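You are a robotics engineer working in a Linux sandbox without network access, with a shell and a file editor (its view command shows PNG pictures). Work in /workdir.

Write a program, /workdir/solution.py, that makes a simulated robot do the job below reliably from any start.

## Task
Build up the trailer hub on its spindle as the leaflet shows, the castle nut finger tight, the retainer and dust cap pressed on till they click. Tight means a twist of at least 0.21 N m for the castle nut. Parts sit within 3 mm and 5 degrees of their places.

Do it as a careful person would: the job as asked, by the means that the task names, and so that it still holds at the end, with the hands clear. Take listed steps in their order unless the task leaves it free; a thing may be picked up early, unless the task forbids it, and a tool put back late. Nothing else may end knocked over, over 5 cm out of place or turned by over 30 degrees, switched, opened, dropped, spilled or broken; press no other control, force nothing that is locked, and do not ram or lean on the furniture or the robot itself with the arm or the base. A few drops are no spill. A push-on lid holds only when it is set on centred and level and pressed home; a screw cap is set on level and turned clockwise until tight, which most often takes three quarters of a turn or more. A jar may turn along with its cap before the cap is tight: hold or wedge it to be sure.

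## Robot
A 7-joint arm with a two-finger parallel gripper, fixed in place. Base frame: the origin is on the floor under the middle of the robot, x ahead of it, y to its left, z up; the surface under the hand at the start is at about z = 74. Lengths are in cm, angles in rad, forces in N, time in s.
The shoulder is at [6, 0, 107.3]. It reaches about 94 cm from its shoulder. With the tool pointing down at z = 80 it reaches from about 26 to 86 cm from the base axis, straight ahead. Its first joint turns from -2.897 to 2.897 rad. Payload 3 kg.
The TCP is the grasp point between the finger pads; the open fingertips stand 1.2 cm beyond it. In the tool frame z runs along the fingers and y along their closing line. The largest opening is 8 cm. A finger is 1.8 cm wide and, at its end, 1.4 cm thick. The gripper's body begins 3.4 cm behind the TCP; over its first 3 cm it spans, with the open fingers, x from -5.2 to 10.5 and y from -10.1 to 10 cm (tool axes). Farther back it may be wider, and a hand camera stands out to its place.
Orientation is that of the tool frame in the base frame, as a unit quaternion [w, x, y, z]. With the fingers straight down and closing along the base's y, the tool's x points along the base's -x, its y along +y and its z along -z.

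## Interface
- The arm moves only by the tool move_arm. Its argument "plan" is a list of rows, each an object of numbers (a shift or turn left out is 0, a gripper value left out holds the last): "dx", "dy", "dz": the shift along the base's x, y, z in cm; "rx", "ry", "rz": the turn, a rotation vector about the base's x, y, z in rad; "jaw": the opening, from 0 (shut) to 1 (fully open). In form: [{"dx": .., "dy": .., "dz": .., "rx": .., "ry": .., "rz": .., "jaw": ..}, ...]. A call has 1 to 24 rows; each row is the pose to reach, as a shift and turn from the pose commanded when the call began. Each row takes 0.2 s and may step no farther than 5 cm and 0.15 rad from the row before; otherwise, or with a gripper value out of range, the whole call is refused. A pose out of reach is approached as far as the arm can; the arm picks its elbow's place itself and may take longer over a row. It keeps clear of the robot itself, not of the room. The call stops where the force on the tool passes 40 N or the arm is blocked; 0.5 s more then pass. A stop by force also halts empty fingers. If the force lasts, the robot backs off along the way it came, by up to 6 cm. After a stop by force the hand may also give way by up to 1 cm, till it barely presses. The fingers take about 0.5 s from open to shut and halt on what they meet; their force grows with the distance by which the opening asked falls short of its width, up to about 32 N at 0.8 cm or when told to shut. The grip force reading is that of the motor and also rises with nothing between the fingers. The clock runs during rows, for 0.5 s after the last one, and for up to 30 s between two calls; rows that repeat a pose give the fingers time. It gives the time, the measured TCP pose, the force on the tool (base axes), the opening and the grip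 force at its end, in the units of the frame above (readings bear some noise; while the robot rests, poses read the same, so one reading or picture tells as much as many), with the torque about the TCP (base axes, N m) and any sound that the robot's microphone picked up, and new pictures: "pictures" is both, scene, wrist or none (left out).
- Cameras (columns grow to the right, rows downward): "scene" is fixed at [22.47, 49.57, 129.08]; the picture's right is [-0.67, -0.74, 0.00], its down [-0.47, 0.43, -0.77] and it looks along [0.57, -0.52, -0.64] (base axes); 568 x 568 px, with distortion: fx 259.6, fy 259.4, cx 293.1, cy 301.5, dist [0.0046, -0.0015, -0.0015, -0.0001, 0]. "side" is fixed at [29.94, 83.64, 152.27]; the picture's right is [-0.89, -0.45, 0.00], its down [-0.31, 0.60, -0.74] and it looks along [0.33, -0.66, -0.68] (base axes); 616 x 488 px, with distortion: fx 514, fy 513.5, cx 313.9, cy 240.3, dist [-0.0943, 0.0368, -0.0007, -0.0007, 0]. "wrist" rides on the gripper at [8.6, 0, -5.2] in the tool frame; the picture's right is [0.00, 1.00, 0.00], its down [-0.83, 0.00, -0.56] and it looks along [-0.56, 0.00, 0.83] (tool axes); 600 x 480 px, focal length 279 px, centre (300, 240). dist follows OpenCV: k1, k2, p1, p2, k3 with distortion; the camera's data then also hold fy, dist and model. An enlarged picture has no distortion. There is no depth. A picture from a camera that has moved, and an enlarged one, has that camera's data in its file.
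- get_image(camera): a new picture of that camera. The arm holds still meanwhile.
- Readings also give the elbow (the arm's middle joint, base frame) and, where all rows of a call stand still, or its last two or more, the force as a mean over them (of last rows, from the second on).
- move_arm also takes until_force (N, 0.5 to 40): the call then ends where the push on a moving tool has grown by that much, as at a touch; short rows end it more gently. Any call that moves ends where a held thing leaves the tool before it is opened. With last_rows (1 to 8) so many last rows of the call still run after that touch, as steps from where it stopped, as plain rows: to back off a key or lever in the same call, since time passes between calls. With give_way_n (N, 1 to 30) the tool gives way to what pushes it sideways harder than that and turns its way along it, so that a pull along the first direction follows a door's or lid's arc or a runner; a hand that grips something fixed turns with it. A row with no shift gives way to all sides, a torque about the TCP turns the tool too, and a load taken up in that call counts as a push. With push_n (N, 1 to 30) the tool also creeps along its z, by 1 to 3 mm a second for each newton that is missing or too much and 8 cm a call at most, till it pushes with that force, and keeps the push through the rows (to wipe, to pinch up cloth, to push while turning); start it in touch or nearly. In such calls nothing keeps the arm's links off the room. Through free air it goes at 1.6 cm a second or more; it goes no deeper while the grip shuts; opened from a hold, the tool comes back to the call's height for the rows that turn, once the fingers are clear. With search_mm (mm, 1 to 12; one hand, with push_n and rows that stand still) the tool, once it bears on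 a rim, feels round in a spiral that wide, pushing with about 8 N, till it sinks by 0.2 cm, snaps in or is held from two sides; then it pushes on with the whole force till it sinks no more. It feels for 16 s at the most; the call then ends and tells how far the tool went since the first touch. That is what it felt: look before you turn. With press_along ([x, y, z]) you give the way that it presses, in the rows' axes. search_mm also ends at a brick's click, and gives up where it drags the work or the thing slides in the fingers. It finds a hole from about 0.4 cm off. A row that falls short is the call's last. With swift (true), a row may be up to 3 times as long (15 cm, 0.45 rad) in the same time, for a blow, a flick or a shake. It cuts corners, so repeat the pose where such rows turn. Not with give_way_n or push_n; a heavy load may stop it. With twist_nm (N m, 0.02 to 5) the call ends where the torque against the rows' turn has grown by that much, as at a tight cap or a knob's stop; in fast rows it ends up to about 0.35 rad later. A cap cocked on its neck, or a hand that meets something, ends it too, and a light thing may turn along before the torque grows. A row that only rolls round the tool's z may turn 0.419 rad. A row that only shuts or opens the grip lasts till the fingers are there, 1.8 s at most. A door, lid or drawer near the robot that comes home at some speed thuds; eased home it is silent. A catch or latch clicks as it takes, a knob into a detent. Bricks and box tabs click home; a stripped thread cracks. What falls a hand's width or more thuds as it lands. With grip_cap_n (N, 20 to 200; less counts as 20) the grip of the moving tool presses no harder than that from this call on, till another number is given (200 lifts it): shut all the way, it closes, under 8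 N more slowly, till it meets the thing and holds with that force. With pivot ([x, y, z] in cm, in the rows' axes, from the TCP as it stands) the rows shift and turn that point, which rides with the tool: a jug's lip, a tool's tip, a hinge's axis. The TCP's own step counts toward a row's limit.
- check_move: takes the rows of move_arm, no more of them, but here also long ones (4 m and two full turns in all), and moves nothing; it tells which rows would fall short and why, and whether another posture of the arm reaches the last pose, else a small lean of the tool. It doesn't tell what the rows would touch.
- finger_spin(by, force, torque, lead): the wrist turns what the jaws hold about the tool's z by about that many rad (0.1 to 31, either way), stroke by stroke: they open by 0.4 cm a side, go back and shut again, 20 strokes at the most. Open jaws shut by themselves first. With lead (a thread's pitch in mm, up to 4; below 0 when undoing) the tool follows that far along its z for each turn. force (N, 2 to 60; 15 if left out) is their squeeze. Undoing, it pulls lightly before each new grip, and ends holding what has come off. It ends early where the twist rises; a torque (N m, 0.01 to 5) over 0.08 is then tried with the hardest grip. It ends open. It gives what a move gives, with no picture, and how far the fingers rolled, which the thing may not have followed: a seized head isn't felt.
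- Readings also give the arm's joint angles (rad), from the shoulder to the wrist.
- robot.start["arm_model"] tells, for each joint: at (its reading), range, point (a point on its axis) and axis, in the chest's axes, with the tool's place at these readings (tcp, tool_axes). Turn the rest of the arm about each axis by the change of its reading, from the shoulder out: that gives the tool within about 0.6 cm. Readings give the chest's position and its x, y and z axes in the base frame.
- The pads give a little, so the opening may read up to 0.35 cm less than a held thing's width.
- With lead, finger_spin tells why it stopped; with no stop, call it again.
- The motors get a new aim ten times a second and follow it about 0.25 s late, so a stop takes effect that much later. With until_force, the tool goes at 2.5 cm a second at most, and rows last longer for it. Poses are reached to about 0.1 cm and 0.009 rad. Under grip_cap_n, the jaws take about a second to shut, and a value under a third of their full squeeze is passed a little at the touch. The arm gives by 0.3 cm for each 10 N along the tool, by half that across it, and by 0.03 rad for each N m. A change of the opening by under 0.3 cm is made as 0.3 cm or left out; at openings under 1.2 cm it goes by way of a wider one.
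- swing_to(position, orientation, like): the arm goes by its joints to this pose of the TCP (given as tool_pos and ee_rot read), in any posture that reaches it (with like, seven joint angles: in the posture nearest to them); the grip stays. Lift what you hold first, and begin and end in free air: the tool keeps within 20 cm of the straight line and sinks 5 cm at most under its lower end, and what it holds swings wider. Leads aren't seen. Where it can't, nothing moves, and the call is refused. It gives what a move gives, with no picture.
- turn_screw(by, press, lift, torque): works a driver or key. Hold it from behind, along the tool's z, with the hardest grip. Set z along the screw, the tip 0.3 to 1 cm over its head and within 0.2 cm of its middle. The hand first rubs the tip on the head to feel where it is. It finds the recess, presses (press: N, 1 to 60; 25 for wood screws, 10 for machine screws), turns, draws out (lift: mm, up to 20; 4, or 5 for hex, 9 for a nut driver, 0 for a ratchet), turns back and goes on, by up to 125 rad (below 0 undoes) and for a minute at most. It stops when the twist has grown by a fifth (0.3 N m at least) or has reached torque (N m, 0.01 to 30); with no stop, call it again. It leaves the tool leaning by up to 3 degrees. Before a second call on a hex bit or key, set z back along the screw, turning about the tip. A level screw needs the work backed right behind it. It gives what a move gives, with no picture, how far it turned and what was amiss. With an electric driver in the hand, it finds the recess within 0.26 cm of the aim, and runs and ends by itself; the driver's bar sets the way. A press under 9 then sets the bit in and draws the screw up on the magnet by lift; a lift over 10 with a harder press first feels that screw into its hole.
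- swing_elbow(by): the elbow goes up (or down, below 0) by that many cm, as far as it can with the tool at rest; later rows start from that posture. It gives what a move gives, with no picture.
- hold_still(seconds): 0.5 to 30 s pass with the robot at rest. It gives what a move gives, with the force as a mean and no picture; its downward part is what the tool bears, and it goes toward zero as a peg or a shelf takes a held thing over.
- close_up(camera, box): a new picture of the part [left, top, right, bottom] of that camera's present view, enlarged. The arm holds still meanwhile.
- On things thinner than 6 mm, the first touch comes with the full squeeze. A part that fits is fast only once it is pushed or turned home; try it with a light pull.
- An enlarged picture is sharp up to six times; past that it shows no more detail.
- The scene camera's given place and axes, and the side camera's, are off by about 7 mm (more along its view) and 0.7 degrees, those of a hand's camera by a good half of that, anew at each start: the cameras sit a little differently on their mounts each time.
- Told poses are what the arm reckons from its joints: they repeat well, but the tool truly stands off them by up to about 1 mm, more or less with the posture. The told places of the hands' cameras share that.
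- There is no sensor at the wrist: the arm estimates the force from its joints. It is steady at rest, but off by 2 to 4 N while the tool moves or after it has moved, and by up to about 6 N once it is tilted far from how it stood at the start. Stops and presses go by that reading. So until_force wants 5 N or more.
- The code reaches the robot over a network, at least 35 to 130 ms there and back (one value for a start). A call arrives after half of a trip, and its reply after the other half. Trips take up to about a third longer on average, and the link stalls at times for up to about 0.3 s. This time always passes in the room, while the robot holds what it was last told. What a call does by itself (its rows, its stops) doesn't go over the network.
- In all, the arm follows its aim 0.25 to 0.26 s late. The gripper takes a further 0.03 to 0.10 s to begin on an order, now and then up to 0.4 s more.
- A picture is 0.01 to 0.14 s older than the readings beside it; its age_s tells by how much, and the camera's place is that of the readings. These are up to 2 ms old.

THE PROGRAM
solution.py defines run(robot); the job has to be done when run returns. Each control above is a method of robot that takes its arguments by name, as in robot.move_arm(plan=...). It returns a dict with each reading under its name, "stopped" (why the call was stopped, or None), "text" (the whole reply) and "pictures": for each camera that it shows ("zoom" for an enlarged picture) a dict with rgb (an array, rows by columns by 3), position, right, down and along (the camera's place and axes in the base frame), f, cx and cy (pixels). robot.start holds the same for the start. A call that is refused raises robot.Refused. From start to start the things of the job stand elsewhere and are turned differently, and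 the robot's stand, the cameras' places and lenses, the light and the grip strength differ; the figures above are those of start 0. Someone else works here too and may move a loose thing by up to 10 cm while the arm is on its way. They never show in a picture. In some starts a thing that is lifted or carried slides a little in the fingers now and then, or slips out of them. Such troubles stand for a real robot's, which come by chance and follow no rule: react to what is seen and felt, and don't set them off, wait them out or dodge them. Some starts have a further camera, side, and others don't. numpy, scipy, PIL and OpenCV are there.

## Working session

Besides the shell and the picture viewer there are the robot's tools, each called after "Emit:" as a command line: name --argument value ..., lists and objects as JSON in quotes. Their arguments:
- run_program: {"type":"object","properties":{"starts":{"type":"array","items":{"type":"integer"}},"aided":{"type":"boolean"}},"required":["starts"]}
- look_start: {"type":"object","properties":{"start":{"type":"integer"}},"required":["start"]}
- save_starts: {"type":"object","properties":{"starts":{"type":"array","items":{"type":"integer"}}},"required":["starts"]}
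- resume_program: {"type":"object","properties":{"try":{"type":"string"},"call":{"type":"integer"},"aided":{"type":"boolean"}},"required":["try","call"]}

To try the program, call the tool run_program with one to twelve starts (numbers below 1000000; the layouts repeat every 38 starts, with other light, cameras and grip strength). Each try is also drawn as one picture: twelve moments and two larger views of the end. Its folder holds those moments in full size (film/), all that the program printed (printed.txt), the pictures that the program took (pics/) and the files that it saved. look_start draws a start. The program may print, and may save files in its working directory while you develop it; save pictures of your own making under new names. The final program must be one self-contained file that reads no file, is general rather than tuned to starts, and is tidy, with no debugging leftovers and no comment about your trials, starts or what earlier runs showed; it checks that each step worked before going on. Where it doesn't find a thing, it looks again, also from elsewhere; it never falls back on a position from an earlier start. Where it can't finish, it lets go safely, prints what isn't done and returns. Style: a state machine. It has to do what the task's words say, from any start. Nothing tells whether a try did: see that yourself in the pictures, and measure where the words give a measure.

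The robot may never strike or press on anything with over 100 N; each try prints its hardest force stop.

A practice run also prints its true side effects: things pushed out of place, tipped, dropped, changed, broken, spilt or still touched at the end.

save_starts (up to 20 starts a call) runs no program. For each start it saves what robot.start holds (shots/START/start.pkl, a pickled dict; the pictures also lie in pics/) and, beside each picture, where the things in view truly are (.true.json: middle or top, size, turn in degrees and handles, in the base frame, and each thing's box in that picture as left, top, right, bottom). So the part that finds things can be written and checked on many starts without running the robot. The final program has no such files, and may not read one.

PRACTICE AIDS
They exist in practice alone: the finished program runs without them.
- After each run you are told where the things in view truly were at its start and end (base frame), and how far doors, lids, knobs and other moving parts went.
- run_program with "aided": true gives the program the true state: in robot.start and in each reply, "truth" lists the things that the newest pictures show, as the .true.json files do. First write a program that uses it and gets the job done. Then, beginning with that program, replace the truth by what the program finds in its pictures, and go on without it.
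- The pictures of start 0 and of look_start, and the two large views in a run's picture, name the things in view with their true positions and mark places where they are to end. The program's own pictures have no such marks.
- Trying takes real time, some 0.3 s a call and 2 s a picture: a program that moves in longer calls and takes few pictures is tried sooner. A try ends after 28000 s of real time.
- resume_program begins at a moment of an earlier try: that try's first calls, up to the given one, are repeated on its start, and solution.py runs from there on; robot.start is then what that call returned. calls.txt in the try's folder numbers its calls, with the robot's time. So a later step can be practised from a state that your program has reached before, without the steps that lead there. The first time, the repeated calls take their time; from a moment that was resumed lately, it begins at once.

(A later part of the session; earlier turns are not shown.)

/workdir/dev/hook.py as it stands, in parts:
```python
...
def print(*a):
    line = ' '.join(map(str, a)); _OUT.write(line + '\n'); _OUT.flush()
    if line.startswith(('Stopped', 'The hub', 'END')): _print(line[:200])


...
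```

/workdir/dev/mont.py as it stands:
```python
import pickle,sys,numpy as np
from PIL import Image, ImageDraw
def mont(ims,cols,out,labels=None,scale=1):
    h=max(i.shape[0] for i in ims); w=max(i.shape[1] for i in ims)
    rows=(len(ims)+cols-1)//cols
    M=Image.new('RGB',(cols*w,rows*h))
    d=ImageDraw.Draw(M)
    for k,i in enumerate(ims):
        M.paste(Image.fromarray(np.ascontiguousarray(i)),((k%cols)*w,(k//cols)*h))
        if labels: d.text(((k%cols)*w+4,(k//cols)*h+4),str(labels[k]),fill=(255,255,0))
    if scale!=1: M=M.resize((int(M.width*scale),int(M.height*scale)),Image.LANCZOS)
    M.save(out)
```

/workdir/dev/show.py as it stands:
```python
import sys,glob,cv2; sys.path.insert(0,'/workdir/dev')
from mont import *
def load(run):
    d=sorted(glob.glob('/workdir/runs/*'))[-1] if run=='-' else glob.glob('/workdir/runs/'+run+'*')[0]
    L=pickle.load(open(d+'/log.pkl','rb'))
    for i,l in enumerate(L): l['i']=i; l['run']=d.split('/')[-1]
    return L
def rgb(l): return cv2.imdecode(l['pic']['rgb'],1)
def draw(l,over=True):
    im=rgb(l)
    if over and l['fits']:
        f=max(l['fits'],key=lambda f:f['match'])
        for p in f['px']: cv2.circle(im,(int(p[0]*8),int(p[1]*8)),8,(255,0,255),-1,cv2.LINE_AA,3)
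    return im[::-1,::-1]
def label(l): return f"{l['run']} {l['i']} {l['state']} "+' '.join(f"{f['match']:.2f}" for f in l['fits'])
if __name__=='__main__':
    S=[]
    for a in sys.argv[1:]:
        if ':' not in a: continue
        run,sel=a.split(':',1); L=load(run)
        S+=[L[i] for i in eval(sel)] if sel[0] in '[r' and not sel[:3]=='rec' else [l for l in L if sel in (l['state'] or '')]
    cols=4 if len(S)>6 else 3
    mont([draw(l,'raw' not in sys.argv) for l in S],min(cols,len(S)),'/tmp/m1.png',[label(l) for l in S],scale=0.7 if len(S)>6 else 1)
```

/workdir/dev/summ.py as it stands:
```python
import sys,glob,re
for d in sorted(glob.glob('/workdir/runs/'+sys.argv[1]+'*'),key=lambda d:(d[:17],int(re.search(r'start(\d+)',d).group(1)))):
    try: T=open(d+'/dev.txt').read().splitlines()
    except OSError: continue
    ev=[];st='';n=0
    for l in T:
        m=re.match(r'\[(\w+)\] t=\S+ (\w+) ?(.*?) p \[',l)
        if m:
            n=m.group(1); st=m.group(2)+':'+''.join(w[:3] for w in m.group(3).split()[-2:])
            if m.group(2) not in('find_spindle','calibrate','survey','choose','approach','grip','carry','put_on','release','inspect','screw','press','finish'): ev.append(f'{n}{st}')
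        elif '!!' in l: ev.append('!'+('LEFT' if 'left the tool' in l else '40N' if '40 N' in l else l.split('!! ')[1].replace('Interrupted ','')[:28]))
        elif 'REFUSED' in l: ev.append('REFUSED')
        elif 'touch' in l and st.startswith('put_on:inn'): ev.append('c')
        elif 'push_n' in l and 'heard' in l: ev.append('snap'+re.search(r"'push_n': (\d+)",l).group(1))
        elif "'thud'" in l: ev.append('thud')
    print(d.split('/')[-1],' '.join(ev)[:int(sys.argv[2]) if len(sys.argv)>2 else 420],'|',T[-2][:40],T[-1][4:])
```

Emit:
run_program --starts '[38,39,40,41,42,43,44,45,46,47,48,49]' --aided true

```text
start 38: the program ran to its end; ended at 223 s after 142 calls; force stops 0; side effects: none; picture: runs/093_start38/film.png
truly, at the start (base frame, cm): grease seal middle [65.9, 40.1, 74.4], turned -76.0 degrees; taper bearing middle [54.8, 38.3, 74.7], turned -135.0 degrees; wheel hub middle [78.3, 21.4, 78.0], turned 174.0 degrees; taper bearing middle [53.0, 20.4, 74.8], turned 64.0 degrees; spindle washer middle [68.8, 8.3, 75.7], turned 73.0 degrees; castle nut middle [72.1, 47.2, 74.9], turned 79.0 degrees; nut retainer middle [51.6, 10.5, 74.5], turned 12.0 degrees; dust cap middle [79.3, 34.3, 75.6], turned 13.0 degrees
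truly, at the end (base frame, cm): grease seal middle [68.0, 25.0, 78.2], turned -97.0 degrees; taper bearing middle [68.0, 25.0, 79.5], turned -157.0 degrees; wheel hub middle [67.9, 25.0, 82.4], turned 112.0 degrees; taper bearing middle [53.0, 20.4, 74.8], turned 64.0 degrees; spindle washer middle [63.0, -4.7, 74.1], turned 85.0 degrees; castle nut middle [72.1, 47.2, 74.9], turned 79.0 degrees; nut retainer middle [51.6, 10.5, 74.5], turned 12.0 degrees; dust cap middle [79.3, 34.3, 75.6], turned 13.0 degrees
The hub is built up.
END t 222.7 calls 142 pictures 43 cpu 38

start 39: the program ran to its end; ended at 183 s after 119 calls; force stops 0; side effects: none; picture: runs/093_start39/film.png
truly, at the start (base frame, cm): grease seal middle [69.4, 35.9, 74.4], turned 91.0 degrees; taper bearing middle [60.6, 42.9, 74.7], turned -8.0 degrees; wheel hub middle [75.8, 15.2, 78.0], turned 92.0 degrees; taper bearing middle [59.8, 5.9, 74.8], turned 68.0 degrees; spindle washer middle [61.0, -11.3, 75.7], turned 106.0 degrees; castle nut middle [44.8, -8.5, 74.9], turned 111.0 degrees; nut retainer middle [69.5, -5.3, 74.5], turned -105.0 degrees; dust cap middle [48.8, 25.2, 75.6], turned 141.0 degrees; washer rest middle [61.0, -11.3, 74.8], turned 16.0 degrees
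truly, at the end (base frame, cm): 
The hub is built up.
END t 182.7 calls 119 pictures 39 cpu 31

start 40: the program ran to its end; ended at 331 s after 181 calls; force stops 0; side effects: none; picture: runs/093_start40/film.png
truly, at the start (base frame, cm): grease seal middle [55.1, 32.2, 74.4], turned 101.0 degrees; taper bearing middle [62.5, 47.6, 74.7], turned -86.0 degrees; wheel hub middle [76.5, 46.9, 78.0], turned -140.0 degrees; taper bearing middle [70.5, 10.1, 74.8], turned 80.0 degrees; spindle washer middle [52.8, 9.9, 75.7], turned 76.0 degrees; castle nut middle [85.8, 24.8, 74.9], turned 39.0 degrees; nut retainer middle [83.3, 14.3, 74.5], turned -83.0 degrees; dust cap middle [58.4, 40.2, 75.6], turned 18.0 degrees; washer rest middle [52.8, 9.9, 74.8], turned -14.0 degrees
truly, at the end (base frame, cm): grease seal middle [68.0, 30.0, 78.2], turned 107.0 degrees; taper bearing middle [68.0, 30.0, 79.5], turned -90.0 degrees; wheel hub middle [68.0, 30.0, 82.4], turned 26.0 degrees; taper bearing middle [70.5, 10.1, 74.8], turned 80.0 degrees; spindle washer middle [52.8, 9.9, 75.7], turned 76.0 degrees; castle nut middle [65.9, -3.2, 74.9], turned 26.0 degrees; nut retainer middle [83.3, 14.3, 74.5], turned -83.0 degrees; dust cap middle [58.4, 40.2, 75.6], turned 18.0 degrees; washer rest middle [52.8, 9.9, 74.8], turned -14.0 degrees
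The hub is built up.
END t 331.3 calls 181 pictures 53 cpu 98

start 41: the program ran to its end; ended at 269 s after 179 calls; force stops 0; side effects: none; picture: runs/093_start41/film.png
truly, at the start (base frame, cm): grease seal middle [26.3, 52.5, 74.4], turned 145.0 degrees; taper bearing middle [45.5, 38.4, 74.7], turned -41.0 degrees; wheel hub middle [42.9, 67.7, 78.0], turned 139.0 degrees; taper bearing middle [61.6, 29.0, 74.8], turned 113.0 degrees; spindle washer middle [78.9, 23.4, 75.7], turned 103.0 degrees; castle nut middle [80.2, 47.1, 74.9], turned -51.0 degrees; nut retainer middle [53.2, 33.1, 74.5], turned -17.0 degrees; dust cap middle [70.0, 35.1, 75.6], turned -154.0 degrees
truly, at the end (base frame, cm): grease seal middle [58.7, 44.5, 78.2], turned 109.0 degrees; taper bearing middle [58.7, 44.6, 79.5], turned -45.0 degrees; wheel hub middle [58.7, 44.5, 82.4], turned 130.0 degrees; taper bearing middle [61.6, 29.0, 74.8], turned 113.0 degrees; spindle washer middle [78.9, 23.4, 75.7], turned 103.0 degrees; castle nut middle [42.0, 37.4, 74.9], turned -43.0 degrees; nut retainer middle [53.2, 33.1, 74.5], turned -17.0 degrees; dust cap middle [66.5, 11.8, 75.6], turned -163.0 degrees
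The hub is built up.
END t 269.0 calls 179 pictures 51 cpu 40

start 42: the program ran to its end; ended at 304 s after 179 calls; force stops 0; side effects: none; picture: runs/093_start42/film.png
truly, at the start (base frame, cm): grease seal middle [66.5, 63.1, 74.4], turned 159.0 degrees; taper bearing middle [45.8, 48.9, 74.7], turned 113.0 degrees; wheel hub middle [71.3, 42.7, 78.0], turned 101.0 degrees; taper bearing middle [64.2, 8.1, 74.8], turned 107.0 degrees; spindle washer middle [50.3, 5.1, 75.7], turned 119.0 degrees; castle nut middle [74.9, 15.2, 74.9], turned 175.0 degrees; nut retainer middle [76.6, 5.9, 74.5], turned 111.0 degrees; dust cap middle [54.9, 16.0, 75.6], turned 9.0 degrees; washer rest middle [50.3, 5.1, 74.8], turned 29.0 degrees
truly, at the end (base frame, cm): grease seal middle [68.0, 25.0, 78.2], turned -26.0 degrees; taper bearing middle [68.0, 25.0, 79.5], turned 90.0 degrees; wheel hub middle [68.0, 25.0, 82.4], turned 112.0 degrees; taper bearing middle [64.2, 8.1, 74.8], turned 107.0 degrees; spindle washer middle [50.3, 5.1, 75.7], turned 119.0 degrees; castle nut middle [68.4, -5.3, 74.9], turned 25.0 degrees; nut retainer middle [76.6, 5.9, 74.5], turned 111.0 degrees; dust cap middle [54.9, 16.0, 75.6], turned 9.0 degrees; washer rest middle [50.3, 5.1, 74.8], turned 29.0 degrees
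The hub is built up.
END t 303.5 calls 179 pictures 49 cpu 44

start 43: the program ran to its end; ended at 236 s after 145 calls; force stops 0; side effects: none; picture: runs/093_start43/film.png
truly, at the start (base frame, cm): grease seal middle [57.5, 43.0, 74.4], turned -35.0 degrees; taper bearing middle [74.3, 48.7, 74.7], turned 77.0 degrees; wheel hub middle [72.7, 35.6, 78.0], turned 163.0 degrees; taper bearing middle [47.2, 4.4, 74.8], turned 101.0 degrees; spindle washer middle [56.7, -8.6, 75.7], turned 71.0 degrees; castle nut middle [60.9, -19.3, 74.9], turned 131.0 degrees; nut retainer middle [80.3, 10.0, 74.5], turned 47.0 degrees; dust cap middle [48.6, 19.0, 75.6], turned -47.0 degrees; washer rest middle [56.7, -8.6, 74.8], turned -19.0 degrees
truly, at the end (base frame, cm): grease seal middle [63.0, 20.0, 78.2], turned -12.0 degrees; taper bearing middle [63.0, 20.0, 79.5], turned 67.0 degrees; wheel hub middle [63.0, 20.0, 82.4], turned 110.0 degrees; taper bearing middle [47.2, 4.4, 74.8], turned 101.0 degrees; spindle washer middle [56.7, -8.6, 75.7], turned 71.0 degrees; castle nut middle [60.9, -19.3, 74.9], turned 131.0 degrees; nut retainer middle [80.3, 10.0, 74.5], turned 47.0 degrees; dust cap middle [48.6, 19.0, 75.6], turned -47.0 degrees
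The hub is built up.
END t 235.7 calls 145 pictures 44 cpu 48

start 44: the program crashed; ended at 1066 s after 181 calls; force stops 0; side effects: none; picture: runs/093_start44/film.png
truly, at the start (base frame, cm): grease seal middle [51.2, 0.3, 74.4], turned -120.0 degrees; taper bearing middle [47.9, 11.6, 74.7], turned 131.0 degrees; wheel hub middle [72.1, 15.4, 78.0], turned -30.0 degrees; taper bearing middle [58.3, -12.4, 74.8], turned 113.0 degrees; spindle washer middle [69.0, -21.1, 75.7], turned 89.0 degrees; castle nut middle [47.1, -34.0, 74.9], turned 157.0 degrees; nut retainer middle [76.3, -3.0, 74.5], turned 161.0 degrees; dust cap middle [43.5, -9.2, 75.6], turned 177.0 degrees; washer rest middle [69.0, -21.1, 74.8], turned -1.0 degrees
truly, at the end (base frame, cm): 
END t 596.0 calls 181 pictures 92 cpu 2513
Traceback (most recent call last):
  File "solution.py", line 994, in run
    state = state()
  File "solution.py", line 1670, in state
    return f(self)
  File "solution.py", line 1276, in hunt
    poses = [self.sight_loose([part], Pose(spot), 1.8)[1] for spot in spots]
             ~~~~~~~~~~~~~~~~^^^^^^^^^^^^^^^^^^^^^^^^^
  File "solution.py", line 1116, in sight_loose
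    view, point = self.eye.close(shape, guess, reach + (3.5 if shape is WASHER else 1.0)), guess.place(shape.bulk)
                  ~~~~~~~~~~~~~~^^^^^^^^^^^^^^^^^^^^^^^^^^^^^^^^^^^^^^^^^^^^^^^^^^^^^^^^^
  File "solution.py", line 648, in close
    reply = self.arm.robot.close_up(camera="wrist", box=[int(v) for v in (*corner, *(corner + box))])
  File "solution.py", line 1604, in call
    if _tm.process_time() > CPU_GUARD: raise SystemError('cpu guard')
                                       ^^^^^^^^^^^^^^^^^^^^^^^^^^^^^^
SystemError: cpu guard

During handling of the above exception, another exception occurred:

Traceback (most recent call last):
  File "solution.py", line 1687, in run
    job.run()
    ~~~~~~~^^
  File "solution.py", line 999, in run
    self.stop(reason)
    ~~~~~~~~~^^^^^^^^
  File "solution.py", line 1560, in stop
    self.let_go()
    ~~~~~~~~~~~^^
  File "solution.py", line 1538, in let_go
    arm.jaws(self.part.width + 2.3)
    ~~~~~~~~^^^^^^^^^^^^^^^^^^^^^^^
  File "solution.py", line 554, in jaws
    if not self.read(self.robot.move_arm(plan=plan), self.aim)["stopped"]:
                     ~~~~~~~~~~~~~~~~~~~^^^^^^^^^^^
  File "solution.py", line 1604, in call
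    if _tm.process_time() > CPU_GUARD: raise SystemError('cpu guard')
                                       ^^^^^^^^^^^^^^^^^^^^^^^^^^^^^^
SystemError: cpu guard

start 45: the program ran to its end; ended at 326 s after 199 calls; force stops 0; side effects: none; picture: runs/093_start45/film.png
truly, at the start (base frame, cm): grease seal middle [78.2, 26.1, 74.4], turned -131.0 degrees; taper bearing middle [53.8, 26.1, 74.7], turned 103.0 degrees; wheel hub middle [68.1, 54.1, 78.0], turned 124.0 degrees; taper bearing middle [74.8, 16.8, 74.8], turned 113.0 degrees; spindle washer middle [60.8, 0.5, 75.7], turned 100.0 degrees; castle nut middle [63.9, 12.8, 74.9], turned 110.0 degrees; nut retainer middle [51.3, 11.0, 74.5], turned -78.0 degrees; dust cap middle [71.0, 6.3, 75.6], turned 71.0 degrees
truly, at the end (base frame, cm): grease seal middle [68.0, 30.0, 78.2], turned 68.0 degrees; taper bearing middle [68.0, 30.0, 79.5], turned 97.0 degrees; wheel hub middle [68.1, 30.0, 82.4], turned 116.0 degrees; taper bearing middle [74.8, 16.8, 74.8], turned 113.0 degrees; spindle washer middle [60.8, 0.5, 75.7], turned 100.0 degrees; castle nut middle [63.9, 12.8, 74.9], turned 110.0 degrees; nut retainer middle [51.3, 11.0, 74.5], turned -78.0 degrees; dust cap middle [71.0, 6.3, 75.6], turned 71.0 degrees
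The hub is built up.
END t 325.5 calls 199 pictures 56 cpu 44

start 46: the program ran to its end; ended at 423 s after 161 calls; force stops 0; side effects: none; picture: runs/093_start46/film.png
truly, at the start (base frame, cm): grease seal middle [52.7, 11.4, 74.4], turned -64.0 degrees; taper bearing middle [55.0, 28.3, 74.7], turned 18.0 degrees; wheel hub middle [70.4, 41.4, 78.0], turned -16.0 degrees; taper bearing middle [52.9, -3.3, 74.8], turned 120.0 degrees; spindle washer middle [57.0, -21.9, 75.7], turned 120.0 degrees; castle nut middle [61.1, -4.2, 74.9], turned 19.0 degrees; nut retainer middle [69.3, -26.4, 74.5], turned -132.0 degrees; dust cap middle [70.0, -10.8, 75.6], turned 87.0 degrees
truly, at the end (base frame, cm): grease seal middle [63.0, 10.1, 78.2], turned -19.0 degrees; taper bearing middle [63.0, 10.0, 79.5], turned 0.0 degrees; wheel hub middle [63.1, 10.0, 82.4], turned 100.0 degrees; taper bearing middle [52.9, -3.3, 74.8], turned 120.0 degrees; spindle washer middle [57.0, -21.9, 75.7], turned 120.0 degrees; castle nut middle [61.1, -4.2, 74.9], turned 19.0 degrees; nut retainer middle [69.3, -26.4, 74.5], turned -132.0 degrees; dust cap middle [70.0, -10.8, 75.6], turned 87.0 degrees
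The hub is built up.
END t 422.8 calls 161 pictures 52 cpu 597

start 47: the program ran to its end; ended at 334 s after 116 calls; force stops 0; side effects: none; picture: runs/093_start47/film.png
truly, at the start (base frame, cm): grease seal middle [74.2, 26.7, 74.4], turned 87.0 degrees; taper bearing middle [48.6, 57.9, 74.7], turned -169.0 degrees; wheel hub middle [70.1, 47.0, 78.0], turned -163.0 degrees; taper bearing middle [53.9, 15.1, 74.8], turned 56.0 degrees; spindle washer middle [51.2, 4.9, 75.7], turned 75.0 degrees; castle nut middle [75.5, 19.5, 74.9], turned -138.0 degrees; nut retainer middle [39.4, 20.1, 74.5], turned -133.0 degrees; dust cap middle [63.0, 16.7, 75.6], turned 153.0 degrees
truly, at the end (base frame, cm): grease seal middle [63.0, 30.0, 78.2], turned -28.0 degrees; taper bearing middle [63.0, 30.0, 79.5], turned 165.0 degrees; wheel hub middle [79.5, 52.8, 78.4], turned 87.0 degrees; taper bearing middle [53.9, 15.1, 74.8], turned 56.0 degrees; spindle washer middle [51.2, 4.9, 75.7], turned 75.0 degrees; castle nut middle [75.5, 19.5, 74.9], turned -138.0 degrees; nut retainer middle [39.4, 20.1, 74.5], turned -133.0 degrees; dust cap middle [63.0, 16.7, 75.6], turned 153.0 degrees; leaflet middle [94.9, 36.2, 87.3], turned -94.0 degrees; washer rest middle [51.2, 4.9, 74.8], turned -15.0 degrees
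Stopped: the wheel hub is out of reach. Not fitted: wheel hub, outer bearing, spindle washer, castle nut, nut retainer, dust cap.
END t 333.6 calls 116 pictures 49 cpu 568

start 48: the program ran to its end; ended at 290 s after 157 calls; force stops 0; side effects: none; picture: runs/093_start48/film.png
truly, at the start (base frame, cm): grease seal middle [58.0, 22.2, 74.4], turned -116.0 degrees; taper bearing middle [76.1, 50.5, 74.7], turned -69.0 degrees; wheel hub middle [55.3, 45.7, 78.0], turned 165.0 degrees; taper bearing middle [70.2, 17.5, 74.8], turned 108.0 degrees; spindle washer middle [70.6, 5.8, 75.7], turned 112.0 degrees; castle nut middle [83.3, 13.8, 74.9], turned -22.0 degrees; nut retainer middle [48.6, 14.7, 74.5], turned -137.0 degrees; dust cap middle [70.4, -4.7, 75.6], turned 35.0 degrees
truly, at the end (base frame, cm): grease seal middle [73.0, 30.0, 78.2], turned -105.0 degrees; taper bearing middle [73.0, 30.0, 79.5], turned 113.0 degrees; wheel hub middle [73.0, 30.1, 82.4], turned 24.0 degrees; taper bearing middle [70.2, 17.5, 74.8], turned 108.0 degrees; spindle washer middle [70.6, 5.8, 75.7], turned 112.0 degrees; castle nut middle [83.3, 13.8, 74.9], turned -22.0 degrees; nut retainer middle [48.6, 14.7, 74.5], turned -137.0 degrees; dust cap middle [70.4, -4.7, 75.6], turned 35.0 degrees
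The hub is built up.
END t 289.8 calls 157 pictures 48 cpu 80

start 49: the program ran to its end; ended at 261 s after 162 calls; force stops 0; side effects: none; picture: runs/093_start49/film.png
truly, at the start (base frame, cm): grease seal middle [60.5, 51.6, 74.4], turned -117.0 degrees; taper bearing middle [61.6, 61.7, 74.7], turned -66.0 degrees; wheel hub middle [73.6, 46.6, 78.0], turned -19.0 degrees; taper bearing middle [45.5, 19.7, 74.8], turned 107.0 degrees; spindle washer middle [49.0, 1.9, 75.7], turned 101.0 degrees; castle nut middle [70.3, 16.7, 74.9], turned -117.0 degrees; nut retainer middle [72.9, 29.3, 74.5], turned -8.0 degrees; dust cap middle [55.0, 15.6, 75.6], turned -104.0 degrees
truly, at the end (base frame, cm): grease seal middle [63.0, 30.0, 78.2], turned -87.0 degrees; taper bearing middle [63.0, 30.0, 79.5], turned -88.0 degrees; wheel hub middle [63.0, 30.0, 82.4], turned -62.0 degrees; taper bearing middle [45.5, 19.7, 74.8], turned 107.0 degrees; spindle washer middle [49.0, 1.9, 75.7], turned 101.0 degrees; castle nut middle [70.3, 16.7, 74.9], turned -117.0 degrees; nut retainer middle [66.4, 4.2, 74.5], turned -178.0 degrees; dust cap middle [55.0, 15.6, 75.6], turned -104.0 degrees
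The hub is built up.
END t 260.7 calls 162 pictures 46 cpu 38
```

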